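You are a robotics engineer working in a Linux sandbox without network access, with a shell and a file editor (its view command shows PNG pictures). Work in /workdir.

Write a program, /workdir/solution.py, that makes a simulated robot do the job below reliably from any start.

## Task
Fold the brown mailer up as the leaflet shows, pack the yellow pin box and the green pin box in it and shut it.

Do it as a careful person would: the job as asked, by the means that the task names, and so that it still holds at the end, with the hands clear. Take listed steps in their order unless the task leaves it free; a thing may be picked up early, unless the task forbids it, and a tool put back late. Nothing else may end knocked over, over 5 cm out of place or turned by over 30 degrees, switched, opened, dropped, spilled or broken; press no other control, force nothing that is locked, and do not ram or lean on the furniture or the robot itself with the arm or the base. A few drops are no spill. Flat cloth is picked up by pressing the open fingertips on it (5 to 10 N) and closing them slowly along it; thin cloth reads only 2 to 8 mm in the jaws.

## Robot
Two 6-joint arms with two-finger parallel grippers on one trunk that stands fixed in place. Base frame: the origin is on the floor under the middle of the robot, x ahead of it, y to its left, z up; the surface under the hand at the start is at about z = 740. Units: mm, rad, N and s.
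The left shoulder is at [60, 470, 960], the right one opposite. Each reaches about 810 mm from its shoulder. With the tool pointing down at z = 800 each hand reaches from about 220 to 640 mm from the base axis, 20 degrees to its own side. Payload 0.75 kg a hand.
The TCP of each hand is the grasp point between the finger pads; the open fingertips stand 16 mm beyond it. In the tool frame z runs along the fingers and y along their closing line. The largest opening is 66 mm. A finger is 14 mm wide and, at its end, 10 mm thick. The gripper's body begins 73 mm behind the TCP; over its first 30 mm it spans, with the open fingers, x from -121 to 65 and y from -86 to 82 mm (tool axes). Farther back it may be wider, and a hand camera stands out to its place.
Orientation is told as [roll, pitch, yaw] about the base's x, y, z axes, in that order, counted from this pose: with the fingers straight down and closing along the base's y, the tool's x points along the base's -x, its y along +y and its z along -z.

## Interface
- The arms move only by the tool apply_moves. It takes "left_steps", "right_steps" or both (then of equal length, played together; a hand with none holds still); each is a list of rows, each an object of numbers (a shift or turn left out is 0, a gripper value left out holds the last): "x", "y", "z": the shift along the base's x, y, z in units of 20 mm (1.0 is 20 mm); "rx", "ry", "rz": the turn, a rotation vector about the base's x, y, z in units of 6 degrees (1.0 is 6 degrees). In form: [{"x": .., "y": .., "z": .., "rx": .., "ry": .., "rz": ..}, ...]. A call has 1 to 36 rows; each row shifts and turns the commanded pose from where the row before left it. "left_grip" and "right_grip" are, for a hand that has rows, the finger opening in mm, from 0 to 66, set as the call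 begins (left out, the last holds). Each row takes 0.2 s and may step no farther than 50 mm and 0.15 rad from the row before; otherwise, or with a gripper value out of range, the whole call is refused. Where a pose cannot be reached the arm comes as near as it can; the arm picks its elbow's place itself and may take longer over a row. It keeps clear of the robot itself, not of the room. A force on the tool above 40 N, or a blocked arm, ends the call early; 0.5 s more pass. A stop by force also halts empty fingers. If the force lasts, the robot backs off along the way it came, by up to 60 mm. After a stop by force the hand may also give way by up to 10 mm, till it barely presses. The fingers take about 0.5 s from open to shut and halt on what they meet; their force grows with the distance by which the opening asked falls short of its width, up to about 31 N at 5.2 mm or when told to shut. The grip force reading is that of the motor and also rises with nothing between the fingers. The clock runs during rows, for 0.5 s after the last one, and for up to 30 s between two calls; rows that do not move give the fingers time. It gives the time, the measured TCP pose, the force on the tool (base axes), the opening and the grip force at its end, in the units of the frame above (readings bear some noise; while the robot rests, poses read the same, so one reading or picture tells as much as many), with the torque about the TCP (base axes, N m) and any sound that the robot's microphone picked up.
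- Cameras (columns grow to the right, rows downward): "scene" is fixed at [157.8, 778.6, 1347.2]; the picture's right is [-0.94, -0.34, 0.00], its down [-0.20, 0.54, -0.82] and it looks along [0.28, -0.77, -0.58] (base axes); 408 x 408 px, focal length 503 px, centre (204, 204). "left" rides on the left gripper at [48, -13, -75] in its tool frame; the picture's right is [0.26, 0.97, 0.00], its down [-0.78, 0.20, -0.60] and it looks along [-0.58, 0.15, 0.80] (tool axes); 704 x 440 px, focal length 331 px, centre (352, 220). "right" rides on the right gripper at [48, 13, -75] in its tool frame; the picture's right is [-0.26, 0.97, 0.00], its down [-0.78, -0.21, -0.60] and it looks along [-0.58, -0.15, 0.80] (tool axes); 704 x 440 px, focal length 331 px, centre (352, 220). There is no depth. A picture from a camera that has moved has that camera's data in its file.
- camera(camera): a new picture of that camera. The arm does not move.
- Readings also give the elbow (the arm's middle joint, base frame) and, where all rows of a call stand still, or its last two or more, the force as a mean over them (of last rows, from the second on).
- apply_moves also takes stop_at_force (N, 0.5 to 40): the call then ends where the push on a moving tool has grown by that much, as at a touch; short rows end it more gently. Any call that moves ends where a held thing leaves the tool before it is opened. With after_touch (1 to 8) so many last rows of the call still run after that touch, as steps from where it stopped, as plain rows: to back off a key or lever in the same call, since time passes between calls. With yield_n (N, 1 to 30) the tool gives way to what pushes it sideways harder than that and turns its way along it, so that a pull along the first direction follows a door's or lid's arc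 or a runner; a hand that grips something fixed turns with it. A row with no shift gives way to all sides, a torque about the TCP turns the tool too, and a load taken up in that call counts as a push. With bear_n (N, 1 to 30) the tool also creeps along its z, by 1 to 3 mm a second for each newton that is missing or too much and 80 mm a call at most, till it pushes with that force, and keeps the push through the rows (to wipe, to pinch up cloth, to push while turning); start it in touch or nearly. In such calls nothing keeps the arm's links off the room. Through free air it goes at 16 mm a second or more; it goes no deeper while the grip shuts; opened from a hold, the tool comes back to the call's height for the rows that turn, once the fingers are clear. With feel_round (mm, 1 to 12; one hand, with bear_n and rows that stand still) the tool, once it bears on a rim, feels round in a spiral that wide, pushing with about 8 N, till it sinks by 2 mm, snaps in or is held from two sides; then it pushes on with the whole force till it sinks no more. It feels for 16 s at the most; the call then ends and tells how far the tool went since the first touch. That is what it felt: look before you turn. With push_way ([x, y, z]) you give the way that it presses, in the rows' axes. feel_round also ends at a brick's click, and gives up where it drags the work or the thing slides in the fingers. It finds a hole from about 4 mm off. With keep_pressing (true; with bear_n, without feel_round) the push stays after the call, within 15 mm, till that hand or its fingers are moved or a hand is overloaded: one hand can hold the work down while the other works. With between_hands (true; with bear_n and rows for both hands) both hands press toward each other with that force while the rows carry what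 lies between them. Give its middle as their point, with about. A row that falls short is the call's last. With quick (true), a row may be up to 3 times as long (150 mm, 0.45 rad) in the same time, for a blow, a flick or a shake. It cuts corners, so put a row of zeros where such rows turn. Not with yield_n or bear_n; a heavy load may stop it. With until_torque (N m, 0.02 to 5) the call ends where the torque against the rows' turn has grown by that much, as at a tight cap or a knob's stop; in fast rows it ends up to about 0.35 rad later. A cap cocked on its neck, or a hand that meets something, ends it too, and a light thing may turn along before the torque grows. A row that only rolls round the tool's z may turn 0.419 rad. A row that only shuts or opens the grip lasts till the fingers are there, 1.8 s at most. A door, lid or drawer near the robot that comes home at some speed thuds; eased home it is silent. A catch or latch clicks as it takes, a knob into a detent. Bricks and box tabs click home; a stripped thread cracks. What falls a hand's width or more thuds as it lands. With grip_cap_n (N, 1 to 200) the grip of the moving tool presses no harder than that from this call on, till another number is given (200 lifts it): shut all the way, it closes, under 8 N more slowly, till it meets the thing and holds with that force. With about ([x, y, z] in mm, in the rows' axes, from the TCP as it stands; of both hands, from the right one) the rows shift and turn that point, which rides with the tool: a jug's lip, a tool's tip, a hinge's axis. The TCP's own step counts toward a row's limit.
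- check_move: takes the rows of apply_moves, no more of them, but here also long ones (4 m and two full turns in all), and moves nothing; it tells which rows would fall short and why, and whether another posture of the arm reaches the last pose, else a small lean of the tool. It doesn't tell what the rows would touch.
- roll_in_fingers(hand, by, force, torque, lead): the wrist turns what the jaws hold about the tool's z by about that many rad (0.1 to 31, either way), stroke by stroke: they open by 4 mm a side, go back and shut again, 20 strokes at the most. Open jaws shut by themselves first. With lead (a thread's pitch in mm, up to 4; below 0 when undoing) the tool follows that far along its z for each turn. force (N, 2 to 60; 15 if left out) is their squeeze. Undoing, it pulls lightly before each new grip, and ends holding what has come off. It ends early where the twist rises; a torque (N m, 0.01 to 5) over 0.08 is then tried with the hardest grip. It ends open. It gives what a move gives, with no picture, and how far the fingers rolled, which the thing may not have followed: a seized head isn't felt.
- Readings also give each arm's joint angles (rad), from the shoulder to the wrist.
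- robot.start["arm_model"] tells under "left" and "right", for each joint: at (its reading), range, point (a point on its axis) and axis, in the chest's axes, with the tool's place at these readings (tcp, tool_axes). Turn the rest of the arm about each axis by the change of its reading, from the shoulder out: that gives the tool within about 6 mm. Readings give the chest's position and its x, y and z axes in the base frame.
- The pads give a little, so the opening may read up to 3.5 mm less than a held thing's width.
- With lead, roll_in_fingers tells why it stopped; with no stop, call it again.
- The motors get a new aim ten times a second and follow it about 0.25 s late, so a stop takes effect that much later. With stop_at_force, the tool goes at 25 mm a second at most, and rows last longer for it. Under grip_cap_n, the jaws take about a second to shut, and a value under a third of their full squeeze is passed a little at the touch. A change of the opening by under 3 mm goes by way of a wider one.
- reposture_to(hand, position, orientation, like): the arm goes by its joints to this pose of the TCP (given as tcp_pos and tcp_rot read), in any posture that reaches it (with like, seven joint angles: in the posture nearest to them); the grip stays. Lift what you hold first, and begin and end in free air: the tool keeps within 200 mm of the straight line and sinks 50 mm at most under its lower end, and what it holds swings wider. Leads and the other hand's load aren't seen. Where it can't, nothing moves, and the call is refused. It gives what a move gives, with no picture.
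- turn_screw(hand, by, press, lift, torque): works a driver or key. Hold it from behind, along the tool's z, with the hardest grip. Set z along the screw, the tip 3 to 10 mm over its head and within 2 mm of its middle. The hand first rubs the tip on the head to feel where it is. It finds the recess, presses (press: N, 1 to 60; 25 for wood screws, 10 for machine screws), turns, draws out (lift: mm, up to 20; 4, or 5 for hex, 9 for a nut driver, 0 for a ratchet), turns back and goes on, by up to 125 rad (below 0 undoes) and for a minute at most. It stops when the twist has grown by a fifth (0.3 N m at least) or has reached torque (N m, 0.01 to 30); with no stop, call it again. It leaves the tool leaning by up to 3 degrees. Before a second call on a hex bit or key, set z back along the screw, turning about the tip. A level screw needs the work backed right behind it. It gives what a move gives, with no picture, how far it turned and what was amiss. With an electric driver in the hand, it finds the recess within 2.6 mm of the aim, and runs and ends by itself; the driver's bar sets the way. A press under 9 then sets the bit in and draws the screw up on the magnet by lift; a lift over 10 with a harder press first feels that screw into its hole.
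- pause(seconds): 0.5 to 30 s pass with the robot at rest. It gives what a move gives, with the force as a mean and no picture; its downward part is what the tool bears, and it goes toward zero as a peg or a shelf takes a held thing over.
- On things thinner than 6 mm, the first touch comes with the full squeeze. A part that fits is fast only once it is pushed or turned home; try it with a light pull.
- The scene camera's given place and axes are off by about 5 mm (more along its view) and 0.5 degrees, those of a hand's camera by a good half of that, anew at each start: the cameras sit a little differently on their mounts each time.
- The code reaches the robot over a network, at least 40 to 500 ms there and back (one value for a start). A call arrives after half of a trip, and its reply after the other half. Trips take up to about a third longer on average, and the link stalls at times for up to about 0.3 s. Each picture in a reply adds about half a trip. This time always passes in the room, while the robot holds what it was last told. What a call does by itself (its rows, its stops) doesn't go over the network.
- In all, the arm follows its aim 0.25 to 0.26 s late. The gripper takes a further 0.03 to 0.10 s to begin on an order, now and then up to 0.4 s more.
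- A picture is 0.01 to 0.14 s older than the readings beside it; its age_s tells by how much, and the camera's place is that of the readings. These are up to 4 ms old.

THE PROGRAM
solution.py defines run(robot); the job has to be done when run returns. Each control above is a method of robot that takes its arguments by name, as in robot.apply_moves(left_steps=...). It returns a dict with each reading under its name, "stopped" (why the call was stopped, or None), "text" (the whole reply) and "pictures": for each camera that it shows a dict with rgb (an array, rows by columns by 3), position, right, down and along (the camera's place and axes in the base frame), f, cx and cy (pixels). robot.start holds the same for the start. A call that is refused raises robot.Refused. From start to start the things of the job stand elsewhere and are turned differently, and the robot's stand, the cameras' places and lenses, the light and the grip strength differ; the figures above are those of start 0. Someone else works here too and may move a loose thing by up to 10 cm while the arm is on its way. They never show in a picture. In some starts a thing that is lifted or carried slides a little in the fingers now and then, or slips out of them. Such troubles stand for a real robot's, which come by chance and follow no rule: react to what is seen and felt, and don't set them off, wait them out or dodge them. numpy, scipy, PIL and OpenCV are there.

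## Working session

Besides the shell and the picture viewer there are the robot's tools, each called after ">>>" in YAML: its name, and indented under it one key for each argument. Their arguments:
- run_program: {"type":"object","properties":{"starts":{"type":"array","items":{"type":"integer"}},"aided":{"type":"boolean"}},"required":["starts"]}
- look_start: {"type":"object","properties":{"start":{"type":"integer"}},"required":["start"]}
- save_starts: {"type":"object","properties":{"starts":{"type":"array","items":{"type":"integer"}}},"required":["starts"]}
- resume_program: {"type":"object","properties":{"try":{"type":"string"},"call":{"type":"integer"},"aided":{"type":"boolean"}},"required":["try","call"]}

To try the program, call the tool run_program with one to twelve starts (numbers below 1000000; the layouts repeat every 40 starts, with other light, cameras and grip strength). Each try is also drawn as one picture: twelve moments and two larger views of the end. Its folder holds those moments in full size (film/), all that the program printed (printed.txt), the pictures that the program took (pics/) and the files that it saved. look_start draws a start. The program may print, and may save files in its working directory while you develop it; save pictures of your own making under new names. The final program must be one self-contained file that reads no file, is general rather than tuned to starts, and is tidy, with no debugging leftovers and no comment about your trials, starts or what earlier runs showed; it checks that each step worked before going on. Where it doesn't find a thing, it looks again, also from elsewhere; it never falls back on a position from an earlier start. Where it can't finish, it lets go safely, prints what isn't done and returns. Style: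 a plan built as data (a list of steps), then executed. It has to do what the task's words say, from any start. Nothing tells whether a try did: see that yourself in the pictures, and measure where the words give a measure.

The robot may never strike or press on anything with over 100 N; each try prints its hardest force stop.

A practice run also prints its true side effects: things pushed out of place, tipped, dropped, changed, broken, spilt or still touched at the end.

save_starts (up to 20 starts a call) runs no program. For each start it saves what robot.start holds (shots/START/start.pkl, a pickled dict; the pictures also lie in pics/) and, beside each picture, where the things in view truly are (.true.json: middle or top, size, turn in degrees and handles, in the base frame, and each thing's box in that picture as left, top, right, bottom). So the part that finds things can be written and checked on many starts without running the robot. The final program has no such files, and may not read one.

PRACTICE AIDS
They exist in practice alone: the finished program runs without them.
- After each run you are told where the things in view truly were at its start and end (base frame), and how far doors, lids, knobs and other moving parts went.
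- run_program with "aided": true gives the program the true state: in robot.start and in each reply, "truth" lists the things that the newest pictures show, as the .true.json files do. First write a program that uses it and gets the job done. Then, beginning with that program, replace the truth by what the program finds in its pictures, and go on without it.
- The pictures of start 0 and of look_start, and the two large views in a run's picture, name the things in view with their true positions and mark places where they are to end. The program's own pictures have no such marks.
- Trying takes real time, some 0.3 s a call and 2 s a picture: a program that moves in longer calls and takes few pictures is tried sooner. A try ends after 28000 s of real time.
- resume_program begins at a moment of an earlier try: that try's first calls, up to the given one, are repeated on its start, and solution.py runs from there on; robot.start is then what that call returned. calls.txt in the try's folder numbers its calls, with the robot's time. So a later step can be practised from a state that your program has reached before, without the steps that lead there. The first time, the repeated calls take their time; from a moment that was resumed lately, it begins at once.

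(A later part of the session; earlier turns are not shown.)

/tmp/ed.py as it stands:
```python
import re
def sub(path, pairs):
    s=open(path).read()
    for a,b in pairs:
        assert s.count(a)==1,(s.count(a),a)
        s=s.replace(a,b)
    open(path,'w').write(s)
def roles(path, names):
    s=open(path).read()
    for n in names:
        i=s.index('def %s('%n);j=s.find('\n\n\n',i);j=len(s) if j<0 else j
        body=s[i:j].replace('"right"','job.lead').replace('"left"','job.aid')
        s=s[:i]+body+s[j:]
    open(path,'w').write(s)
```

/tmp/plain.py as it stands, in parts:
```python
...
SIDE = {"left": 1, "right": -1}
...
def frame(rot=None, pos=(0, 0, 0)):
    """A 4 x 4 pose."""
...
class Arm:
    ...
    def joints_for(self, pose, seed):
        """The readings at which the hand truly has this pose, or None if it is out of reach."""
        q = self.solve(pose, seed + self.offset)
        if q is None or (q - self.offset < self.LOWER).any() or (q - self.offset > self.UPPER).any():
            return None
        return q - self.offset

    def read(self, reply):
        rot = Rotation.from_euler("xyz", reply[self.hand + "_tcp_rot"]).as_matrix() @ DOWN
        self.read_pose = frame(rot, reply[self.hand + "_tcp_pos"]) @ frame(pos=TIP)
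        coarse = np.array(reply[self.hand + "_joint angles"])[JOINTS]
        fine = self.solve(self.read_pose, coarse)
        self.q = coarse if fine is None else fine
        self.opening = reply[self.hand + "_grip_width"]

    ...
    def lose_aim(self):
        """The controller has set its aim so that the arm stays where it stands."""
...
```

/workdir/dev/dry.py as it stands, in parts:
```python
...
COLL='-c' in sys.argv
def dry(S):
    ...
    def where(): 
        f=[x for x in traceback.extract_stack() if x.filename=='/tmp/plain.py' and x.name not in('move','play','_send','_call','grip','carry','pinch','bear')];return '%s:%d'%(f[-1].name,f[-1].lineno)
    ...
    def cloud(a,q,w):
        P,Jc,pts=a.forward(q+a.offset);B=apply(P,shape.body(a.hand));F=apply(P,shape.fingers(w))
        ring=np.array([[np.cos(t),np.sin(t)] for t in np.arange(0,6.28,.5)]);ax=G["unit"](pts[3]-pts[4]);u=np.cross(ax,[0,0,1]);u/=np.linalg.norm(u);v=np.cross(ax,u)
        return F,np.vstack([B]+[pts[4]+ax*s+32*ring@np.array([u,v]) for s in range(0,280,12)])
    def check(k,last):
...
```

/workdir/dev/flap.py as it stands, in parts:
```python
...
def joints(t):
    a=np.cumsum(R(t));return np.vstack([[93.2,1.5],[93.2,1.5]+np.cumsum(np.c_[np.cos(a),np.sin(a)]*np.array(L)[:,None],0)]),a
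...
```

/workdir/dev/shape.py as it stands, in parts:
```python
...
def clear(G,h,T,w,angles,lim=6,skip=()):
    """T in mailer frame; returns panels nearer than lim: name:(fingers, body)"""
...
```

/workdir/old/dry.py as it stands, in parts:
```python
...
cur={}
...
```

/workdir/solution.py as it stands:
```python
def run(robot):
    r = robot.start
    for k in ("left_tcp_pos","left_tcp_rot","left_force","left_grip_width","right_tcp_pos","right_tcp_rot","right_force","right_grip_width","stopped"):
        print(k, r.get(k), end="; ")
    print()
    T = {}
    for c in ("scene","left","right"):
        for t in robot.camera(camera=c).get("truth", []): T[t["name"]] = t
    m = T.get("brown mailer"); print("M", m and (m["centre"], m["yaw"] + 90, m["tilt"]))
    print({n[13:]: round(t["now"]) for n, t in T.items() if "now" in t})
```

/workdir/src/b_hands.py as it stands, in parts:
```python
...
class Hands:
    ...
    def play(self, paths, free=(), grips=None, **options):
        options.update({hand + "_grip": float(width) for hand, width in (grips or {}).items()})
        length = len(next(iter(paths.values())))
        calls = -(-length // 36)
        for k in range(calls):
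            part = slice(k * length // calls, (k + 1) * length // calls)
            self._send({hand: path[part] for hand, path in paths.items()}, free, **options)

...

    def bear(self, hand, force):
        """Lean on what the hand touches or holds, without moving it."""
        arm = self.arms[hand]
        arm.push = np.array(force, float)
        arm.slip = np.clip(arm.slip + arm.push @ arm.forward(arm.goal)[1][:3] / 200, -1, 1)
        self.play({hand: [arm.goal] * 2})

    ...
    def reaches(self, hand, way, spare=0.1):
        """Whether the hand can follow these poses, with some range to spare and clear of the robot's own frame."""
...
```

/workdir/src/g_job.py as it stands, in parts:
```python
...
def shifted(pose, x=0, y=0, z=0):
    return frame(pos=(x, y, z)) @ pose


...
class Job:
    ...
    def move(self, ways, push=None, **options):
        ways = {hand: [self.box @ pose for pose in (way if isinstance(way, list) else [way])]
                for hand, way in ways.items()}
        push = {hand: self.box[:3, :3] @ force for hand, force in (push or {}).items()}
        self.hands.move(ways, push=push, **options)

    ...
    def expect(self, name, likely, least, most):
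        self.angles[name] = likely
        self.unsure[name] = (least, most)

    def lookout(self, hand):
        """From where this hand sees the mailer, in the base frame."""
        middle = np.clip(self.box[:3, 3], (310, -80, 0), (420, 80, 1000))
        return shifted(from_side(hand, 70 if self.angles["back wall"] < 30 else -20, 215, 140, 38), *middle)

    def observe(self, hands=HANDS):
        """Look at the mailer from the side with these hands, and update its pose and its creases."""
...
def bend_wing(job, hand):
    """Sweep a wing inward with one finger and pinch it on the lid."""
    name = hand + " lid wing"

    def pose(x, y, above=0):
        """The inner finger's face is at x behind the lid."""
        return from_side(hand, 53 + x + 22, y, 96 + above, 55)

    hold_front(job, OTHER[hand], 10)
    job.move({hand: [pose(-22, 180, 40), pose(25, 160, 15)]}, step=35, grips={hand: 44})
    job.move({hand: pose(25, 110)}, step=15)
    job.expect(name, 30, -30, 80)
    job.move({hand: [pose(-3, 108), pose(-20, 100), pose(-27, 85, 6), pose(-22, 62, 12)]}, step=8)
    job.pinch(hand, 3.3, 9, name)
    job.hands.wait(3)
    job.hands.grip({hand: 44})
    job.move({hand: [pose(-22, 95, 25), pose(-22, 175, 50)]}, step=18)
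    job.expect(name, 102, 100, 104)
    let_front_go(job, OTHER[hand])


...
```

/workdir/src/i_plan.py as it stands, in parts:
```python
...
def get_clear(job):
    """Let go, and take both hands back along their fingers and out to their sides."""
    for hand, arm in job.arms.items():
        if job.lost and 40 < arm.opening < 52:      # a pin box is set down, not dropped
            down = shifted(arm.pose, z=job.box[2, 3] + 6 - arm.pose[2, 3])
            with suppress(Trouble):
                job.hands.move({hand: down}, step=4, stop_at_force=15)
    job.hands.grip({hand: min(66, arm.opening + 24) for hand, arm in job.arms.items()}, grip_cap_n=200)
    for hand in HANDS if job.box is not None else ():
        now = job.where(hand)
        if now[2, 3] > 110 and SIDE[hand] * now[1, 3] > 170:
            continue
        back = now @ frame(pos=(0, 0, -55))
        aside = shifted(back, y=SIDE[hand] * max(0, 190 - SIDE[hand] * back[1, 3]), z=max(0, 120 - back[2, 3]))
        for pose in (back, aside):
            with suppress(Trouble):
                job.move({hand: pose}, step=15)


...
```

```bash
cd /workdir && python - <<'E'
from PIL import Image, ImageDraw
L=[('077_start207','379_left'),('078_start207','394_left'),('077_start207','397_left'),('077_start207','403_left'),('077_start207','415_left'),('077_start207','386_left')]
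W,H=704,440
im=Image.new('RGB',(W*2,H*3))
for k,(r,n) in enumerate(L):
    p=Image.open('runs/%s/pics/%s.png'%(r,n)).convert('RGB').rotate(180); ImageDraw.Draw(p).text((4,4),r+' '+n,fill=(255,255,0)); im.paste(p,((k%2)*W,(k//2)*H))
im.save('/tmp/m207.png')
E
sed -n 1,128p src/e_sight.py
```

```text
# ------------------------------------------------------------------ fitting models to pictures

Fit = namedtuple("Fit", "box angles agreement")     # agreement: the share of the outline that lies on edges


def slid(pose, x, y, degrees):
    """A pose shifted over the table and turned on the spot."""
    return moved(pose, vec(x, y, 0, 0, 0, np.radians(degrees)))


def climb(score, pose, steps, lever):
    """Shift and turn a pose for as long as its score rises; lever is the radius at which a turn counts as a step."""
    best = score(pose)
    for step in steps:
        moves = np.vstack([np.eye(3), -np.eye(3)]) * step * vec(1, 1, np.degrees(1 / lever))
        for _ in range(12):
            tries = [slid(pose, *move) for move in moves]
            scores = [score(candidate) for candidate in tries]
            if max(scores) <= best:
                break
            best, pose = max(scores), tries[np.argmax(scores)]
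    return pose


class Canvas:
    """A picture's evidence for a colour, at a reduced size, to hold outlines against."""

    def __init__(self, view, colour, shrink):
        self.view, self.shrink, self.to_camera = view, shrink, inverse(view.pose)
        self.blocked = view.own_fingers()
        self.shown = view.shows(colour)
        self.evidence = cv2.resize(self.shown * (1 - self.blocked), None, fx=1 / shrink, fy=1 / shrink,
                                   interpolation=cv2.INTER_AREA)

    def cover(self, solids, holes=()):
        """Mask of the pixels that these convex solids cover, each given by its corners in the base frame."""
        mask = np.zeros(self.evidence.shape, np.uint8)
        for value, group in ((1, solids), (0, holes)):
            for corners in group:
                pixels = (self.view.project(apply(self.to_camera, corners)) + 0.5) / self.shrink - 0.5
                hull = cv2.convexHull(np.clip(pixels * 16, -80000, 80000).astype(np.int32))
                cv2.fillConvexPoly(mask, hull, value, shift=4)
        return mask

    def score(self, solids, holes=()):
        return float((self.evidence * self.cover(solids, holes)).sum())


def mailer_solids(box, angles):
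    return [apply(box @ panel_pose(name, angles), corners) for name, corners in SLABS.items()]


def search_mailer(views, box, angles, unsure):
    """The pose, and the angles within their ranges, at which the model covers most card."""
    canvases = [Canvas(view, "card", 3) for view in views]

    def score(pose, folds):
        solids = mailer_solids(pose, folds)
        return sum(canvas.score(solids) for canvas in canvases)

    likely = dict(angles)
    for steps in ((24, 12, 6), (6, 3), (3, 1.5)):
        box = climb(lambda pose: score(pose, angles), box, steps, 130)
        for name, (least, most) in unsure.items():
            angles = max(({**angles, name: angle} for angle in np.linspace(least, most, int(most - least) // 4 + 2)),
                         key=lambda folds: score(box, folds) - 0.25 * abs(folds[name] - likely[name]))
    return box, angles


def outline_of(canvas, box, angles):
    """The rim samples that lie on the mailer's outline in a picture: their panels, and their numbers there."""
    cover = canvas.cover(mailer_solids(box, angles))
    chosen = {}
    for name, rim in RIMS.items():
        pose = canvas.to_camera @ box @ panel_pose(name, angles)
        points, along, out = apply(pose, rim[:, 0]), rim[:, 1] @ pose[:3, :3].T, rim[:, 2] @ pose[:3, :3].T
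        pixels, normal = edge_normals(canvas.view, points, along, out)
        free = [sample(cover, pixels + normal * beyond, 1, 0) == 0 for beyond in (1.6, 4)]
        chosen[name] = rim[free[0] & free[1]]
    return chosen


def refine_mailer(views, box, angles, unsure):
    """Draw the model's outline onto the card's edges."""
    names = list(CREASES)
    spread = np.r_[30, 30, 0.3, np.radians([np.clip(np.ptp(unsure.get(name, (0, 12))) / 4, 1, 12) for name in names]),
                   np.tile([1.5, 1.5, 1.5, 0.005, 0.005, 0.005], len(views))]
    canvases = [Canvas(view, "card", 1) for view in views]
    cameras = [view.pose for view in views]
    start, x = (box, angles), np.zeros(len(spread))
    for reach in (12, 8, 6, 4, 3):
        lhs, rhs, agreeing, total = np.diag(spread ** -2), -x / spread ** 2, 0, 0
        for k, canvas in enumerate(canvases):
            part = slice(3 + len(names) + 6 * k, 9 + len(names) + 6 * k)
            canvas.to_camera = inverse(nudged(cameras[k], x[part]))
            chosen = outline_of(canvas, box, angles)
            poses = {name: canvas.to_camera @ box @ panel_pose(name, angles) for name in PANELS}
            owner = np.concatenate([[name] * len(rim) for name, rim in chosen.items()])
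            points = np.vstack([apply(poses[name], rim[:, 0]) for name, rim in chosen.items()])
            _, along, out = np.vstack([rim @ poses[name][:3, :3].T for name, rim in chosen.items()]).swapaxes(0, 1)
            seen, found, targets, normal = find_edges(canvas.view, canvas.shown, points, along, out, reach,
                                                      canvas.blocked, 0.1)
            owner, points = owner[found], points[found]
            error, by_camera = edge_terms(canvas.view, points, targets[found], normal[found])
            pull = -by_camera[:, :3]
            jac = np.zeros((len(points), len(x)))
            jac[:, part], jac[:, :2] = by_camera, pull @ canvas.to_camera[:3, :2]
            jac[:, 2] = np.cross(points - poses["base"][:3, 3], pull) @ poses["base"][:3, 2]
            for j, (name, (_, point, axis)) in enumerate(CREASES.items()):
                carried = np.isin(owner, [panel for panel in PANELS if name in lineage(panel)])
                moment = np.cross(points - apply(poses[name], (*point, CARD / 2)), pull)
                jac[:, 3 + j] = carried * (moment @ (poses[name][:3, :2] @ axis))
            weight = 0.15 / (1 + (error / (reach / 3)) ** 2)
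            lhs, rhs = lhs + jac.T @ (jac * weight[:, None]), rhs + jac.T @ (weight * error)
            agreeing, total = agreeing + (abs(error) < 2).sum(), total + seen.sum()
        x += np.linalg.solve(lhs, rhs)
        box = slid(start[0], x[0], x[1], np.degrees(x[2]))
        angles = {name: start[1][name] + np.degrees(change) for name, change in zip(names, x[3:])}
    return Fit(box, angles, agreeing / max(total, 100))


def fit_mailer(views, box, angles, unsure):
    return refine_mailer(views, *search_mailer(views, box, angles, unsure), unsure)


# ------------------------------------------------------------------ finding things on the table
```

View /tmp/m207.png

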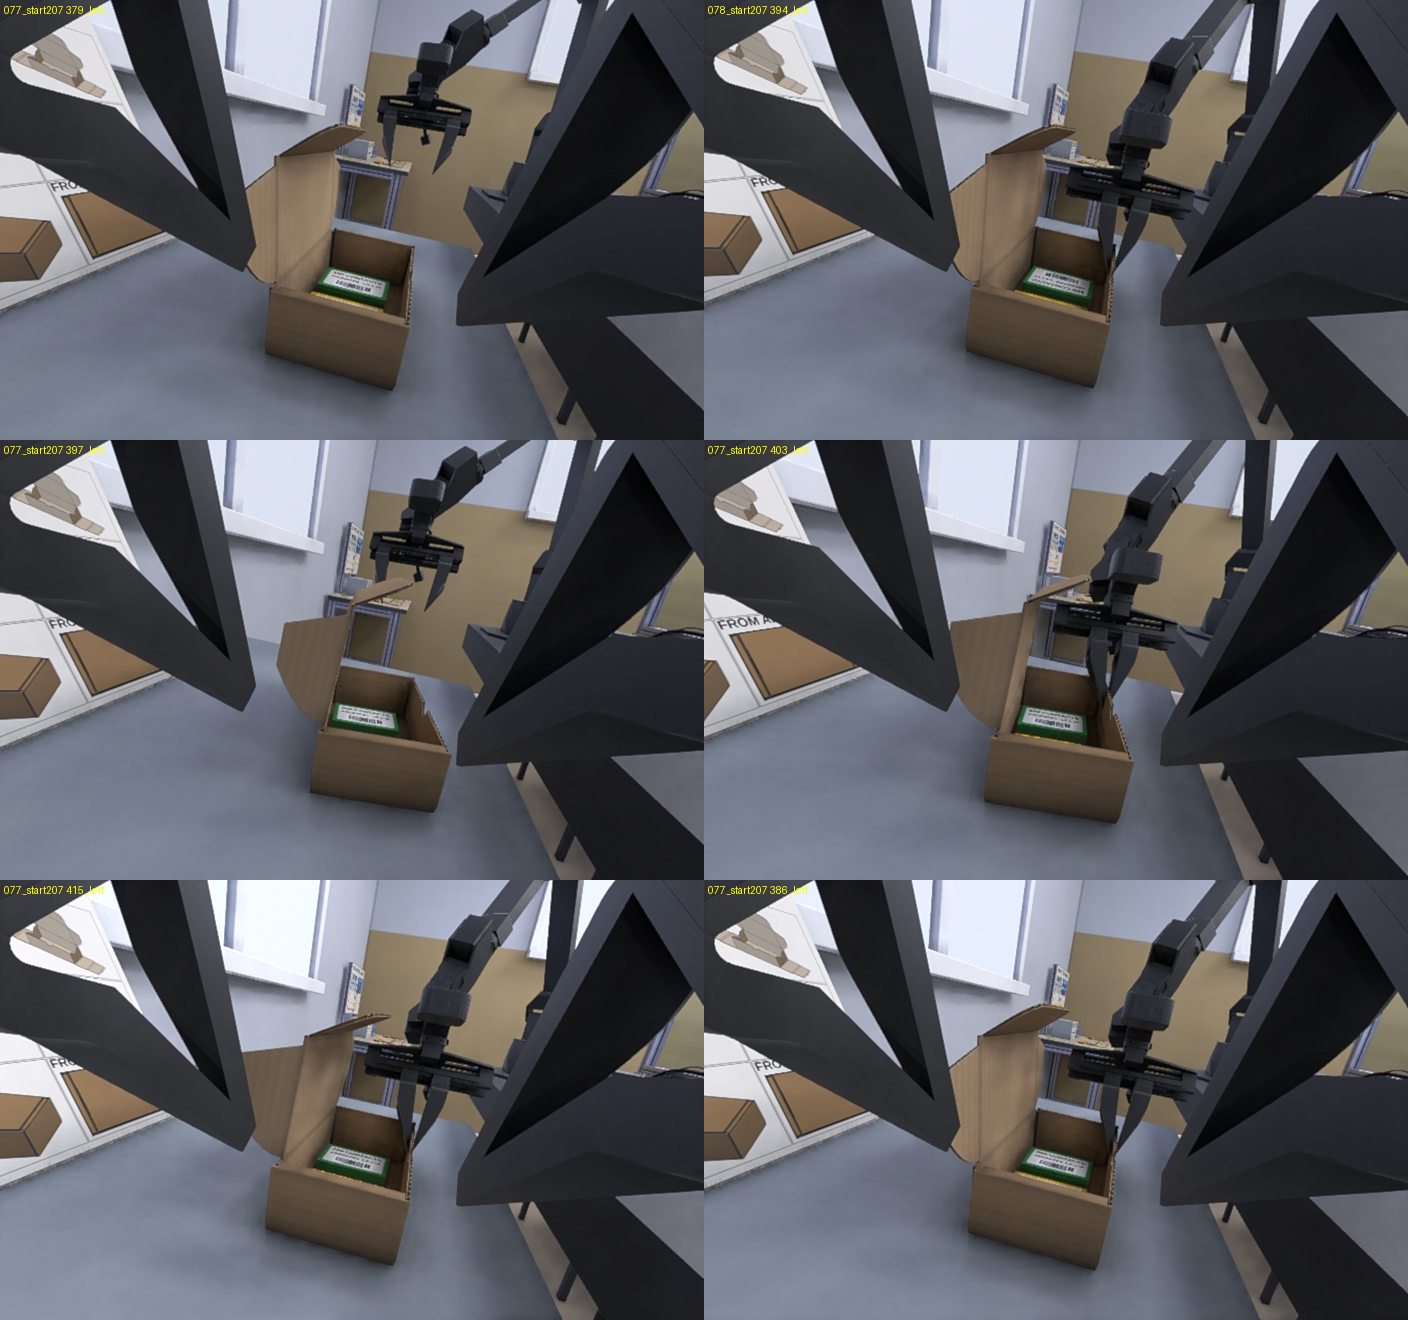

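```bash
cd /workdir && python - <<'E'
import glob,re
rows=[]
for f in sorted(glob.glob('runs/0[67]*_start*/log.txt')):
    L=[l for l in open(f) if ' bend_wing:' in l]
    k=0
    while k+1<len(L):
        m=re.search(r' ([LR])\((-?\d+),(-?\d+),(-?\d+)\)',L[k]); n=re.search(r' ([LR])\((-?\d+),(-?\d+),(-?\d+)\)',L[k+1])
        if m and n and 150<abs(int(m[3]))<168 and abs(int(n[3]))<118:
            key='lw' if m[1]=='L' else 'rw'
            g=lambda l,key:int((re.search(r'\b'+key+r'=(-?\d+)',l) or [0,0])[1])
            if 'M=' in L[k]: rows.append((g(L[k],key),g(L[k+1],key),g(L[k],'B'),g(L[k],'L'),int(n[2]),m[1],f[5:17]))
        k+=1
print(len(rows))
import collections
print(collections.Counter(int((b-a)/3)*3 for a,b,*_ in rows))
for r in sorted(rows,key=lambda r:r[1]-r[0])[:10]: print(r)
for r in sorted(rows)[:8]: print(r)
E
```

```text
103
Counter({0: 103})
(-5, -7, 88, 0, 102, 'L', '061_start24/')
(-6, -7, 86, 0, 102, 'R', '061_start5/l')
(-6, -7, 86, 0, 99, 'R', '068_start20/')
(-7, -8, 86, 0, 101, 'R', '071_start27/')
(-6, -7, 89, -2, 100, 'L', '078_start207')
(0, 0, 88, 0, 101, 'L', '060_start22/')
(-7, -7, 88, 0, 101, 'R', '060_start22/')
(0, 0, 84, 0, 101, 'L', '060_start38/')
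(-12, -12, 88, 0, 99, 'R', '060_start38/')
(-7, -7, 90, 0, 101, 'L', '061_start11/')
(-12, -12, 88, 0, 99, 'R', '060_start38/')
(-10, -10, 87, 0, 101, 'R', '066_start15/')
(-9, -9, 87, 0, 101, 'R', '071_start37/')
(-9, -9, 88, -2, 99, 'R', '064_start46/')
(-9, -9, 88, 0, 100, 'R', '063_start43/')
(-9, -9, 89, 0, 100, 'R', '066_start48/')
(-9, -9, 91, 0, 100, 'L', '067_start14/')
(-8, -8, 86, 0, 99, 'R', '078_start203')
```

```bash
cd /workdir && grep -n "crease_front\|insist" runs/078_start203/log.txt | sed -E 's/\??(lfe|rfe|lbe|rbe|lw|rw)=-?[0-9]+ //g' | cut -c1-150; ls runs/077_start203/pics | grep png | tail -4; python - <<'E'
import glob,re,numpy as np
# peak force readings during crease_front / insist
P=[]
for f in sorted(glob.glob('runs/0[67]*_start*/log.txt')):
    best=(0,'')
    for l in open(f):
        if re.match(r'#\d+ (crease_front|insist)',l) and ' T=' not in l:
            m=re.search(r'F\((-?\d+),(-?\d+),(-?\d+)\)',l)
            if m: best=max(best,(np.linalg.norm([int(x) for x in m.groups()]),l.split()[1]))
    if best[0]: P.append((round(best[0]),best[1],f[5:18]))
print(len(P),sorted(P)[::-1][:12]); print(np.percentile([p[0] for p in P],[10,50,90]))
E
grep -h "STOP" runs/0[67]*/brief.txt | cut -c1-100 | sort | uniq -c | sort -rn | head -20
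```

```text
115:#127 crease_front:1337 R(-124,23,34) e(0,-1,-1) F(-8,-22,3) w0 | F=14 B=83 M=(408,-19,741)/-1/0
116:#128 crease_front:1338 R(-120,24,0) e(0,0,-0) F(-10,-20,7) w0 | F=14 B=83 M=(408,-19,741)/-1/0
117:#129 crease_front:1342 R(-111,22,0) e(3,-2,-1) F(-11,-23,5) w0 | F=14 B=83 M=(408,-19,741)/-1/0
118:#130 crease_front:1346 R(-84,22,33) e(-1,-2,-4) F(-7,-5,-6) w0 | F=58 B=83 M=(409,-18,743)/-1/1
119:#131 crease_front:1346 R(-57,21,40) e(1,-3,-3) F(-13,-20,5) w0 | F=92 B=83 M=(410,-18,741)/-1/0
120:#132 crease_front:1346 R(-35,21,32) e(2,-3,-3) F(-6,-8,7) w0 | F=125 B=83 M=(410,-18,741)/-1/0
121:#133 crease_front:1346 R(-26,22,23) e(-2,-2,1) F(-10,-13,14) w0 | F=140 B=83 M=(410,-18,741)/-1/0
122:#134 insist:1221 R(-23,22,21) e(-1,-2,1) F(-19,-29,17) w0 | F=145 B=83 M=(411,-17,741)/-1/0
124:#136 crease_front:1349 R(-75,25,75) e(1,1,0) F(-1,-4,-9) w0 | F=90 B=83 M=(413,-16,741)/-1/0
125:#137 crease_front:1351 R(-104,-151,100) e(1,-1,-0) F(9,14,-5) w0 | F=90 B=83 M=(412,-16,741)/-1/0
120_left.png
121_right.png
126_right.png
139_right.png
67 [(40, 'insist:1152', '064_start40/l'), (39, 'insist:1221', '078_start203/'), (38, 'insist:1219', '071_start75/l'), (38, 'insist:1219', '071_start0/lo'), (37, 'insist:1219', '071_start71/l'), (37, 'insist:1219', '069_start31/l'), (37, 'insist:1210', '068_start17/l'), (36, 'insist:1219', '071_start36/l'), (36, 'insist:1210', '068_start25/l'), (36, 'insist:1160', '066_start48/l'), (36, 'insist:1152', '064_start44/l'), (36, 'insist:1146', '061_start11/l')]
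[27.  32.  36.4]
      1 #419 STOP stopped in row 6 (right hand): the force on the tool passed its limit 
      1 #406 STOP stopped in row 7 (right hand): the force on the tool passed its limit 
      1 #398 STOP stopped in row 6 (right hand): the force on the tool passed its limit 
      1 #393 STOP stopped in row 7 (right hand): the force on the tool passed its limit 
      1 #386 STOP stopped in row 13 (right hand): the force on the tool passed its limit
      1 #383 STOP stopped in row 6 (right hand): the force on the tool passed its limit 
      1 #382 STOP stopped in row 6 (right hand): the force on the tool passed its limit 
      1 #378 STOP stopped in row 6 (right hand): the force on the tool passed its limit 
      1 #357 STOP stopped in row 6 (right hand): the force on the tool passed its limit 
      1 #348 STOP stopped in row 6 (right hand): the force on the tool passed its limit 
      1 #346 STOP stopped in row 1 (left hand): the force on the tool passed its limit a
      1 #345 STOP stopped in row 6 (right hand): the force on the tool passed its limit 
      1 #344 STOP stopped in row 6 (right hand): the force on the tool passed its limit 
      1 #324 STOP stopped in row 6 (right hand): the force on the tool passed its limit 
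      1 #323 STOP stopped in row 7 (right hand): the force on the tool passed its limit 
      1 #310 STOP stopped in row 7 (right hand): the force on the tool passed its limit 
      1 #309 STOP stopped in row 6 (right hand): the force on the tool passed its limit 
      1 #290 STOP stopped in row 6 (right hand): the force on the tool passed its limit 
      1 #289 STOP stopped in row 6 (right hand): the force on the tool passed its limit 
      1 #288 STOP stopped in row 6 (right hand): the force on the tool passed its limit 
```

```bash
cd /workdir && cat dev/dry.py; cat src/h_pins.py
```

```text
# dry run of the plan on an ideal robot: dry.py [-c] STARTS
import sys,pickle,os,numpy as np,traceback,glob,json
from scipy.spatial.transform import Rotation as Rot
from scipy.spatial import cKDTree
sys.path.insert(0,'/workdir/dev');import shape
SRC=''.join(open(f).read() for f in sorted(glob.glob('/workdir/src/*.py')));open('/tmp/plain.py','w').write(SRC)
COLL='-c' in sys.argv
def dry(S):
    G={};exec(compile(SRC,'/tmp/plain.py','exec'),G);frame,apply,inverse=G['frame'],G['apply'],G['inverse']
    if os.environ.get('NEAR'):
        G['NEAR']=G['NEAR']._replace(askew=eval(os.environ['NEAR']));G['PLAN'][3:]=[p._replace(spot=G['NEAR']) for p in G['PLAN'][3:5]]+G['PLAN'][5:6]
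    st=pickle.load(open(f'/workdir/shots/{S}/start.pkl','rb'))
    T={t['name']:t for c in('scene','left','right') for t in json.load(open(f'/workdir/shots/{S}/pics/000_{c}.true.json'))['things']}
    cur={};orig=G['Arm'].rows_for;NOW={};W={};LOW=[];J=[];notes=[]
    def rows_for(self,path): cur[self.hand]=(self,path);return orig(self,path)
    G['Arm'].rows_for=rows_for;G['Arm'].learn=lambda s,b:None
    m=T['brown mailer']
    G['spot_blank']=lambda v:frame(G['rot_z']((m['yaw']+180)%180-90),[*m['centre'][:2],740]);G['learn_casts']=lambda *a:0;G['spot_edge']=lambda *a:frame(G['rot_z'](45),(161,161,740)) if S==14 else None
    G['spot_pin']=lambda v,n,f:J[0].pins.get(n,frame(G['rot_z'](T[n+' pin box']['yaw']),[*T[n+' pin box']['centre'][:2],740]))
    G['fit_mailer']=lambda v,b,a,u:G['Fit'](b,a,1);G['Hands'].look=lambda s,n:None
    def survey(job):
        for stop in G['SURVEY']: job.hands.move({h:G['survey_pose'](job,h,*stop) for h in G['HANDS']},step=45)
        return []
    G['survey']=survey;G['PLAN'][3]=G['PLAN'][3]._replace(action=survey)
    if os.environ.get('OFF'):
        def bring(job,x,closely): job.box=G['slid'](G['work_spot'](job,x),*map(float,os.environ['OFF'].split(',')));job.observe()
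        G['bring']=bring
    def pinch(job,h,a,b,what): job.hands.grip({h:(a+b)/2})
    G['Job'].pinch=pinch
    def where(): 
        f=[x for x in traceback.extract_stack() if x.filename=='/tmp/plain.py' and x.name not in('move','play','_send','_call','grip','carry','pinch','bear')];return '%s:%d'%(f[-1].name,f[-1].lineno)
    def get_clear(job):
        e=sys.exc_info()[1];raise SystemExit('%s %s'%(e,[(x.name,x.lineno) for x in traceback.extract_tb(e.__traceback__) if x.name not in('move','trace','carry_out')]))
    G['get_clear']=get_clear
    def cloud(a,q,w):
        P,Jc,pts=a.forward(q+a.offset);B=apply(P,shape.body(a.hand));F=apply(P,shape.fingers(w))
        ring=np.array([[np.cos(t),np.sin(t)] for t in np.arange(0,6.28,.5)]);ax=G["unit"](pts[3]-pts[4]);u=np.cross(ax,[0,0,1]);u/=np.linalg.norm(u);v=np.cross(ax,u)
        return F,np.vstack([B]+[pts[4]+ax*s+32*ring@np.array([u,v]) for s in range(0,280,12)])
    def check(k,last):
        worst={};job=J[0];key=where()
        for i in range(max(len(cur[h][1]) for h in('left','right') if h+'_steps' in k)):
            for h in('left','right'):
                if h+'_steps' not in k: continue
                q=cur[h][1][i];NOW[h]=cloud(cur[h][0],q,k.get(h+'_grip',last[h+'_grip_width']));P=np.vstack(NOW[h])
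                mg=np.minimum(q-G['Arm'].LOWER,G['Arm'].UPPER-q)
                for name,d in(('shelf',np.maximum(P[:,0]-188,np.maximum(P[:,2]-838,792-P[:,2])).min()-8),('table',NOW[h][1][:,2].min()-745),('j%d'%mg.argmin(),(mg.min()-.12)*100)):
                    worst[h[0]+' '+name]=min(worst.get(h[0]+' '+name,99),d)
                if S==14:
                    u=(P[:,:2]-(707,349))@np.array([[.695,.719],[-.719,.695]]).T;d=np.maximum(((P[:,2]-740)*193-(u[:,0]+96.5)*265)/328,abs(u[:,1])-210)
                    worst[h[0]+' leaflet']=min(worst.get(h[0]+' leaflet',99),d.min()-float(os.environ.get('LEAF',10)))
                if not key.startswith(('pick','park','pack')): LOW.append((key,P[P[:,2]<740+22]))
                if COLL and job.box is not None:
                    P=apply(inverse(job.box),P)
                    for kk,nn in shape.LONG.items():
                        pp=G['panel_pose'](nn,job.angles)
                        if nn not in job.unsure and not any(G['CREASES'].get(G['CREASES'][nn][0],[0])[0]==u or G['CREASES'][nn][0]==u for u in job.unsure) and (pp[2,2]<.99 or pp[2,3]>9):
                            dd=shape.panel_dist(G,P,nn,job.angles);worst[h[0]+':'+kk]=min(worst.get(h[0]+':'+kk,99),dd.min()-3)
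                            if '-v' in sys.argv and dd.min()<1 and kk[1:]=='w' and (key,kk) not in notes: notes.append((key,kk));print(key,kk,round(job.angles[nn]),P[dd.argmin()].round(),'tip',(inverse(job.box)@cur[h][0].forward(q)[0])[:3,3].round(),'in tool',apply(inverse(cur[h][0].forward(q)[0])@job.box,P[dd.argmin()]).round())
            if len(NOW)==2: worst['hands']=min(worst.get('hands',99),cKDTree(np.vstack(NOW['left'])[::2]).query(np.vstack(NOW['right'])[::2],distance_upper_bound=40)[0].min()-12)
        for a,v in worst.items():
            if v<0: W.setdefault(key,{})[a]=min(round(v),W.get(key,{}).get(a,0))
    class R:
        class Refused(Exception):pass
        start=st;last={k:v for k,v in st.items() if k!='pictures'};n=0
        def apply_moves(s,**k):
            r=dict(s.last);r['heard']='click' if k.get('grip_cap_n')==5 else '';s.n+=1
            if any(k.get(h+'_steps')==[{'x':0.0}] for h in('left','right')):
                r.update({h+'_grip_width':k[h+'_grip'] for h in('left','right') if h+'_grip' in k});r['time']+=1;s.last=r;return r
            if COLL or S==14 or step[0]<4 or step[0] in(12,13): check(k,r)
            for h in('left','right'):
                if h+'_steps' in k:
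                    a,p=cur[h];P=a.forward(p[-1])[0]@frame(pos=-G['TIP']);n=len(p);assert 0<n<=36
                    r[h+'_tcp_pos']=list(P[:3,3]);r[h+'_tcp_rot']=list(Rot.from_matrix(P[:3,:3]@G['DOWN']).as_euler('xyz'))
                    r[h+'_joint angles']=list(np.insert(p[-1],2,0));r[h+'_grip_width']=k.get(h+'_grip',r[h+'_grip_width'])
            r['time']+=.2*n+.7;s.last=r;return r
        def pause(s,seconds): s.last['time']+=seconds;return s.last
    r=R();job=G['Job'](r);J.append(job);step=[0]
    try:
        for k,s in enumerate(G['PLAN']):
            if not COLL and S!=14 and (3<k<12 or k>13):
                if k==4:
                    job.box=G['work_spot'](job,G['MIDDLE']);job.angles.update(shape.ang(F=90,B=88,lo=90,lt=80,li=99,ro=90,rt=80,ri=99));step[0]=k;job.observe()
                continue
            step[0]=k;n=r.n;G['carry_out'](job,s)
            if k==0 and '-l' in sys.argv: list(job.look_around())
            if r.n>n and k in(1,2): notes.append('park%s%s'%(s.arguments[0][0],job.pins[s.arguments[0]][:2,3].round()))
        print(S,'ok t%d n%d'%(r.last['time'],r.n),*notes,'' if COLL else W or '')
    except (SystemExit,G['Trouble']) as e: print(S,'FAIL step',step[0],e,*notes)
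    if COLL:
        for k,v in W.items():
            if os.environ.get('OFF'): v={a:b for a,b in v.items() if ':' not in a}
            if v: print('WARN',k,v)
        Z={}
        for key,P in LOW:
            P=P[abs(P[:,1]+20)>150]
            if len(P): Z.setdefault(key,[]).append(P)
        if '-z' in sys.argv:
            for key,P in Z.items(): P=np.vstack(P);print('LOW',key,'x',P[:,0].min().round(),P[:,0].max().round(),'|y|',abs(P[:,1]+20).max().round(),'z',(P[:,2].min()-740).round())
for S in [a for a in sys.argv[1:] if a[0]!='-']: dry(int(S))


# ------------------------------------------------------------------ the pin boxes

def work_area(job):
    """Corners of the convex patches of table over which the blank slides or the hands come low."""
    near, far = work_spot(job, NEAR), work_spot(job, FAR)
    places = [moved(start, gap(start, end) * share) for start, end in ((job.box, near), (near, shifted(far, x=15)))
              for share in np.linspace(0, 1, 12)]
    patches = [apply(place, np.c_[corners, np.zeros(len(corners))])[:, :2]
               for place in places for corners in PANELS.values()]
    return patches + [far[:2, 3] + [(-36, -280), (117, -280), (117, 280), (-36, 280)]]


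def clearance(patches, pin):
    """How far a pin box with this pose keeps from the patches."""
    rim = apply(pin, [(x, y, 0) for x in np.linspace(-37.5, 37.5, 5) for y in (-24, 0, 24)])[:, :2]
    return min(-cv2.pointPolygonTest(patch.astype(np.float32), tuple(map(float, point)), True)
               for patch in patches for point in rim)


def grasp(pin, spin, lean, roll, above):
    """Fingers across a pin box, turned to the heading spin and leaning along it."""
    return frame(rot_z(spin) @ rot_x(roll), pin[:3, 3] + above * UP) @ tool((0, 0, 0), lean, 180)


def choose_grasp(job, hand, pin, leans, spare=0.1):
    """The spin, lean and roll with which this hand reaches the pin box, or None."""
    side = SIDE[hand]
    spins = [-side * ((-side * heading(pin) - 10) % 180 + 10 + extra) for extra in (0, -180, 180)]
    for lean, roll in leans:
        for spin in spins:
            way = approach(job, hand, pin, spin, lean, roll) + [grasp(pin, spin, lean, roll, 5)]
            if -100 < -side * spin < 215 and job.hands.reaches(hand, way, spare):
                return spin, lean, roll
    return None


def approach(job, hand, pin, spin, lean, roll):
    """The way from where the hand is to above a pin box, with its turn taken in two halves."""
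    over = grasp(pin, spin, lean, roll, 75)
    now = job.arms[hand].pose
    middle = (now[:3, 3] + over[:3, 3]) / 2 * vec(1, 1, 0) + max(now[2, 3], over[2, 3] + 50) * UP
    spun = (SIDE[hand] * heading(now @ frame(DOWN)) + 240) % 360 - 240
    return [tool(middle, 0, 0, (spin + SIDE[hand] * spun) / 2), over]


def pick(job, name, hand, leans):
    """Take a pin box up. Returns how it is held."""
    for _ in range(4):
        pin = job.pins[name]
        held = choose_grasp(job, hand, pin, leans) or choose_grasp(job, hand, pin, leans, 0)
        if held is None:
            raise Trouble("the %s pin box is out of reach" % name)
        job.hands.move({hand: approach(job, hand, pin, *held)}, step=40, grips={hand: 66})
        see_pin(job, name, hand)
        off = gap(pin, job.pins[name])
        if np.linalg.norm(off[:2]) < 30 and abs(off[5]) < 0.3:
            break
    pin, held = job.pins[name], (held[0] + np.degrees(off[5]), *held[1:])
    job.hands.move({hand: grasp(pin, *held, 26)}, step=15, settle=1.5)
    job.hands.move({hand: grasp(pin, *held, 5)}, step=8)
    job.hands.ease(hand)
    job.lost.add(name)
    job.pinch(hand, 43, 50, name + " pin box")
    return held


def carry(job, name, hand, way, **options):
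    job.hands.move({hand: way}, **options)
    if job.arms[hand].opening < 40:
        raise Trouble("the %s pin box has slipped out" % name)


PACKING = [(16, 0)]     # the fingers' lean along a pin box and their roll across it
ANY_LEAN = [*PACKING, (0, 0), (-16, 0), (30, 0), (-30, 0), *product((0, 25, -25), (12, -12))]


def hand_for(job, name):
    return "left" if job.pins[name][1, 3] > work_spot(job, MIDDLE)[1, 3] else "right"


def out_of_the_way(job, name):
    pin = job.pins[name]
    return clearance(work_area(job), pin) > 10 and choose_grasp(job, hand_for(job, name), pin, PACKING) is not None


def park(job, name):
    """Set a pin box down beside the work area, where it is easy to take up again."""
    hand = hand_for(job, name)
    side = SIDE[hand]
    taken = work_area(job) + [apply(pin, PIN_CORNERS[:4])[:, :2] for other, pin in job.pins.items() if other != name]
    spots = [frame(pos=(x, side * y, job.box[2, 3])) for x in (312, 590) for y in range(120, 540, 10)]
    spot = next((spot for spot in spots if job.on_table(spot[:3, 3], 55) and clearance(taken, spot) > 20), None)
    if spot is None:
        raise Trouble("there is no room for the %s pin box" % name)
    spin, lean, roll = pick(job, name, hand, ANY_LEAN)
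    pin = job.pins[name]
    middle = frame(pos=(pin[:3, 3] + spot[:3, 3]) / 2)
    carry(job, name, hand, [grasp(pin, spin, lean, roll, 28), grasp(middle, spin / 2, lean, roll, 28),
                            grasp(spot, 0, lean, roll, 28)], step=20)
    carry(job, name, hand, grasp(spot, 0, lean, roll, 6), step=6)
    job.hands.ease(hand)
    job.hands.grip({hand: 66})
    job.pins[name] = spot
    job.hands.move({hand: grasp(spot, 0, lean, roll, 75)}, step=25)
    see_pin(job, name, hand)


def is_packed(job, name):
    x, y, _ = (inverse(job.box) @ job.pins[name])[:3, 3]
    return abs(x) < 35 and abs(y) < 70


def pack(job, name):
    """Lay a pin box in its half of the mailer."""
    hand = hand_for(job, name)
    side = SIDE[hand]
    spin, lean, roll = pick(job, name, hand, PACKING)
    pin, final = job.pins[name], heading(job.box) - 180 * side
    inside = [(inverse(job.box) @ job.pins[other])[1, 3] for other in job.pins if is_packed(job, other)]
    half = -32 * np.sign(side * inside[0]) if inside else 32
    floor = 16 if inside and abs(inside[0]) < 17 else 0      # on top of the other, if that lies in the middle

    def pose(x, y, z, turned=final):
        return grasp(job.box @ frame(pos=(x, side * y, 0)), turned, lean, roll, z)

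    x, y, _ = (inverse(job.box) @ pin)[:3, 3]
    x, y = min(x, 60), max(side * y, 290 + 0.5 * np.clip(x + 40, 0, 100))      # where it can turn clear of the lid
    carry(job, name, hand, [grasp(pin, spin, lean, roll, 48), pose(x, y, 48, spin),
                            pose(x, y, 48, (spin + final) / 2), pose(-20, 260, 48), pose(-25, 160, 48)], step=30)
    carry(job, name, hand, [pose(-20, 145, 78), pose(-8, half, 78)], step=25)
    carry(job, name, hand, pose(4, half, floor + 28), step=12, settle=1.5)
    job.hands.move({hand: pose(4, half, floor + 8.5)}, step=5)
    job.hands.ease(hand)
    job.hands.grip({hand: 56})
    job.pins[name] = frame(rot_z(final), pose(4, half, floor + CARD)[:3, 3])
    job.hands.move({hand: pose(-6, half, 88)}, step=15)
    see_pin(job, name, hand)
    job.move({hand: from_side(hand, -30, 150, 130, 15, -135)}, step=35)


def see_pin(job, name, hand):
    """Measure a pin box with the hand that stands over it."""
    job.lost.add(name)
    pin = spot_pin([job.hands.look(hand)], name, job.pins[name][2, 3])
    if pin is None:
        raise Trouble("the %s pin box is not where it should be" % name)
    job.lost.remove(name)
    job.pins[name] = slid(pin, 0, 0, 180 * round((heading(job.pins[name]) - heading(pin)) / 180))


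def find_pins(job, *pictures):
    """Look for the lost pin boxes, in the pictures at hand and then from other places."""
    rounds = chain(pictures, job.look_around())
    while job.lost:
        views = next(rounds, None)
        if views is None:
            raise Trouble("the %s pin box is nowhere to be seen" % min(job.lost))
        for name in sorted(job.lost):
            job.pins[name] = spot_pin(views, name, job.box[2, 3])
        job.lost = {name for name in job.lost if job.pins[name] is None}
```

```bash
cd /workdir && python - <<'E'
s=open('dev/dry.py').read()
s=s.replace("    G['get_clear']=get_clear\n","    real_clear=G['get_clear'];G['get_clear']=get_clear;INREC=[0];REC={}\n")
s=s.replace("    class R:\n",'''    import copy
    def recover(s):
        job=J[0]
        if job.box is None: return
        key=where();INREC[0]=1;last,n=s.last,s.n
        j=copy.copy(job);j.hands=copy.copy(job.hands);j.arms=j.hands.arms=copy.deepcopy(job.arms);j.angles=dict(job.angles);j.unsure=dict(job.unsure);j.lost=set()
        for a in j.arms.values(): a.read(last);a.lose_aim()
        TR.clear()
        try: real_clear(j);k=len(TR);j.observe()
        except G['Trouble'] as e: REC.setdefault(key,str(e)[:15])
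        else:
            low=min([t[0] for t in TR[k:]] or [999]);sh=min([t[1] for t in TR] or [99]);j5=min([t[2] for t in TR] or [99])
            if low<815 or sh<0: REC.setdefault(key,'low%d shelf%d'%(low-740,sh))
        INREC[0]=0;s.last,s.n=last,n
    TR=[]
    class R:
''')
s=s.replace("r['time']+=.2*n+.7;s.last=r;return r","""r['time']+=.2*n+.7;s.last=r
            if not INREC[0]: recover(s)
            else:
                for h in('left','right'):
                    if h+'_steps' in k:
                        for q in cur[h][1][::2]:
                            P=np.vstack(cloud(cur[h][0],q,60));TR.append((P[:,2].min(),np.maximum(P[:,0]-188,np.maximum(P[:,2]-838,792-P[:,2])).min(),abs(q[4])))
            return r""")
s=s.replace("if COLL or S==14 or step[0]<4 or step[0] in(12,13): check(k,r)","pass")
s=s.replace("if not COLL and S!=14 and (3<k<12 or k>13):","if 0:")
s=s.replace("    if COLL:\n        for k,v in W.items()","    for k,v in REC.items(): print('  ',k,v)\n    if COLL:\n        for k,v in W.items()")
open('dev/dry_rec.py','w').write(s)
E
ls shots | tr '\n' ' '; time python dev/dry_rec.py 3 14
```

```text
0 1 10 11 12 13 14 15 16 17 18 19 2 20 21 22 23 24 25 26 27 28 29 3 30 31 32 33 34 35 36 37 38 39 4 5 6 7 8 9 3 ok t614 n281 parky[312. 350.] parkg[ 312. -280.] 
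   pick:1636 the left hand c
   pick:1642 the left hand c
   pick:1643 the left hand c
   raise_lid:1264 low67 shelf17
   raise_lid:1266 low66 shelf17
   raise_lid:1268 low66 shelf17
   pry:1196 the right hand 
   pry:1197 the right hand 
   pry:1198 the right hand 
   pry:1199 the right hand 
   pry:1203 the right hand 
   pry:1204 the right hand 
   pry:1206 the right hand 
   crease_front:1346 the right hand 
   insist:1221 the right hand 
   bend_tuck:1491 the right hand 
   bend_tuck:1492 the right hand 
14 ok t621 n289 parky[312. 370.] 
   raise_lid:1264 low67 shelf9
   raise_lid:1266 low66 shelf9
   raise_lid:1268 low67 shelf9
   pry:1196 the left hand c
   pry:1197 the left hand c
   pry:1198 the left hand c
   pry:1199 the left hand c
   pry:1203 the left hand c
   pry:1204 the left hand c
   pry:1206 the left hand c
   crease_front:1346 the left hand c
   insist:1221 the left hand c
   bend_tuck:1491 low73 shelf35
   bend_tuck:1492 low73 shelf35
real	3m46.033s
user	3m42.446s
sys	0m0.268s
```

```bash
cd /workdir && python - <<'E'
import sys; sys.path.insert(0,'/tmp')
from ed import sub
sub('src/b_hands.py',[('''    def bear(self, hand, force):''','''    def swing(self, hand, pose):
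        """Go to a pose by the joints. That unwinds a wrist for which no straight way leads there."""
        arm = self.arms[hand]
        end = arm.joints_for(pose, arm.home)
        if end is not None:
            arm.goal, arm.push = arm.q.copy(), np.zeros(3)
            self.play({hand: list(np.linspace(arm.q, end, int(np.linalg.norm(end - arm.q) / 0.07) + 2)[1:])}, [hand])

    def bear(self, hand, force):''')])
sub('src/i_plan.py',[('''        now = job.where(hand)
        if now[2, 3] > 110 and SIDE[hand] * now[1, 3] > 170:
            continue
        back = now @ frame(pos=(0, 0, -55))
        aside = shifted(back, y=SIDE[hand] * max(0, 190 - SIDE[hand] * back[1, 3]), z=max(0, 120 - back[2, 3]))
        for pose in (back, aside):
            with suppress(Trouble):
                job.move({hand: pose}, step=15)
''','''        now = job.where(hand)
        back = now @ frame(pos=(0, 0, -55))
        aside = shifted(back, y=SIDE[hand] * max(0, 190 - SIDE[hand] * back[1, 3]), z=max(0, 120 - back[2, 3]))
        for pose in (back, aside) if now[2, 3] < 110 or SIDE[hand] * now[1, 3] < 170 else ():
            with suppress(Trouble):
                job.move({hand: pose}, step=15)
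        if not job.hands.reaches(hand, [job.lookout(hand)], 0):
            job.hands.swing(hand, job.lookout(hand))
''')])
sub('src/g_job.py',[('''    job.move({hand: [pose(-22, 180, 40), pose(25, 160, 15)]}, step=35, grips={hand: 44})
    job.move({hand: pose(25, 110)}, step=15)
    job.expect(name, 30, -30, 80)
    job.move({hand: [pose(-3, 108),''','''    job.move({hand: [pose(-22, 190, 40), pose(55, 160, 15)]}, step=35, grips={hand: 44})
    job.move({hand: pose(55, 102)}, step=15)
    job.expect(name, 30, -60, 80)
    job.move({hand: [pose(25, 108), pose(-3, 108),''')])
s=open('dev/dry_rec.py').read()
s=s.replace("try: real_clear(j);k=len(TR);j.observe()","""sw=G['Hands'].swing;mark=[]
        def swing(self,h,p): a=len(TR);sw(self,h,p);mark.extend(TR[a:])
        j.hands.swing=lambda h,p:swing(j.hands,h,p)
        try: real_clear(j);k=len(TR);j.observe()""").replace("min([t[0] for t in TR[k:]] or [999])","min([t[0] for t in TR[k:]+mark] or [999])").replace("if low<815 or sh<0: REC.setdefault(key,'low%d shelf%d'%(low-740,sh))","if low<815 or sh<0 or mark: REC.setdefault(key,'low%d shelf%d swing%d j5 %.2f'%(low-740,sh,len(mark),min([t[2] for t in mark] or [9])))")
open('dev/dry_rec.py','w').write(s)
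E
(python dev/dry_rec.py 3 > /tmp/r3.txt 2>&1 &) ; (python dev/dry.py -c 3 > /tmp/c3.txt 2>&1 &); (python dev/dry.py -c 14 > /tmp/c14.txt 2>&1 &); python dev/dry_rec.py 14; sleep 20; cat /tmp/r3.txt; grep "ok\|FAIL\|bend_wing" /tmp/c3.txt /tmp/c14.txt; nproc
```

```text
14 ok t623 n289 parky[312. 370.] 
   raise_lid:1272 low67 shelf9 swing0 j5 9.00
   raise_lid:1274 low66 shelf9 swing0 j5 9.00
   raise_lid:1276 low67 shelf9 swing0 j5 9.00
   pry:1204 low107 shelf45 swing32 j5 0.91
   pry:1205 low107 shelf18 swing32 j5 0.91
   pry:1206 low107 shelf19 swing32 j5 0.91
   pry:1207 low106 shelf26 swing32 j5 0.91
   pry:1211 low106 shelf29 swing32 j5 0.91
   pry:1212 low106 shelf44 swing32 j5 0.91
   pry:1214 low106 shelf57 swing32 j5 0.91
   crease_front:1354 low92 shelf44 swing34 j5 0.61
   insist:1229 low92 shelf45 swing34 j5 0.61
   bend_tuck:1499 low73 shelf35 swing0 j5 9.00
   bend_tuck:1500 low73 shelf35 swing0 j5 9.00
3 ok t616 n281 parky[312. 350.] parkg[ 312. -280.] 
   pick:1644 low112 shelf41 swing29 j5 0.96
   pick:1650 low108 shelf39 swing28 j5 0.96
   pick:1651 low108 shelf23 swing28 j5 0.96
   raise_lid:1272 low67 shelf17 swing0 j5 9.00
   raise_lid:1274 low66 shelf17 swing0 j5 9.00
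   raise_lid:1276 low66 shelf17 swing0 j5 9.00
   pry:1204 low107 shelf42 swing32 j5 0.86
   pry:1205 low107 shelf14 swing32 j5 0.86
   pry:1206 low107 shelf15 swing32 j5 0.86
   pry:1207 low107 shelf22 swing32 j5 0.86
   pry:1211 low107 shelf25 swing32 j5 0.86
   pry:1212 low107 shelf44 swing32 j5 0.86
   pry:1214 low107 shelf53 swing32 j5 0.86
   crease_front:1354 low95 shelf43 swing34 j5 0.69
   insist:1229 low92 shelf42 swing34 j5 0.66
   bend_tuck:1499 low75 shelf31 swing20 j5 0.82
   bend_tuck:1500 low75 shelf31 swing20 j5 0.81
/tmp/c3.txt:3 ok t616 n281 parky[312. 350.] parkg[ 312. -280.] 
/tmp/c14.txt:14 ok t623 n289 parky[312. 370.] 
2
```

```bash
cd /workdir && python - <<'E'
import sys; sys.path.insert(0,'/tmp')
from ed import sub
sub('src/i_plan.py',[('''            job.hands.swing(hand, job.lookout(hand))
''','''            with suppress(Trouble):
                job.hands.swing(hand, job.lookout(hand))
''')])
import glob,re,numpy as np
R=[]
for f in sorted(glob.glob('runs/0[67]*_start*/log.txt')):
    L=[l for l in open(f) if re.match(r'#\d+ (crease_front|insist)',l) and ' T=' not in l and 'M=' in l]
    idx=[k for k,l in enumerate(L) if 'insist' in l.split()[1]]
    if not idx: continue
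    F=lambda l:int(re.search(r'\bF=(-?\d+)',l)[1]); N=lambda l:round(np.linalg.norm([int(x) for x in re.search(r'F\((-?\d+),(-?\d+),(-?\d+)\)',l).groups()]))
    R.append((f[5:16],[(F(L[k]),N(L[k])) for k in [idx[0]-1]+idx],F(L[-1])))
for r in R[-30:]: print(r)
E
```

```text
('069_start27', [(139, 20), (144, 35)], 87)
('069_start30', [(133, 16), (141, 27), (143, 24), (143, 14)], 86)
('069_start31', [(139, 24), (144, 37)], 88)
('069_start32', [(137, 20), (143, 32), (144, 32), (144, 23)], 88)
('070_start33', [(140, 16), (145, 28)], 88)
('070_start34', [(138, 26), (144, 16)], 88)
('070_start35', [(136, 24), (142, 34), (144, 17), (144, 16)], 86)
('071_start0/', [(141, 20), (146, 38)], 89)
('071_start27', [(139, 29), (144, 17), (146, 15)], 88)
('071_start36', [(139, 21), (144, 33), (146, 36)], 88)
('071_start37', [(141, 25), (146, 34)], 92)
('071_start39', [(140, 23), (144, 23), (145, 33), (145, 32)], 87)
('071_start70', [(140, 22), (145, 35)], 89)
('071_start71', [(141, 14), (146, 37)], 89)
('071_start72', [(140, 19), (144, 34), (146, 17)], 88)
('071_start73', [(135, 22), (142, 25), (143, 14), (144, 16)], 86)
('071_start74', [(139, 24), (144, 32), (146, 17)], 88)
('071_start75', [(142, 32), (146, 38)], 89)
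('074_start13', [(141, 20), (146, 32)], 88)
('074_start17', [(140, 22), (146, 29)], 90)
('075_start13', [(140, 28), (145, 31), (146, 30), (147, 19)], 89)
('075_start14', [(137, 22), (143, 31), (144, 28), (145, 28)], 87)
('075_start17', [(141, 20), (146, 34), (148, 16)], 90)
('075_start94', [(138, 22), (144, 30), (146, 30), (146, 29)], 87)
('076_start13', [(141, 22), (145, 29), (147, 28), (147, 17)], 89)
('076_start17', [(138, 21), (143, 31), (144, 17), (145, 16)], 87)
('076_start54', [(141, 27), (146, 29), (147, 31)], 88)
('076_start94', [(140, 26), (144, 30), (146, 27)], 88)
('078_start20', [(140, 22), (145, 39)], 90)
('078_start20', [(140, 20), (148, 34), (152, 14), (153, 14)], 92)
```

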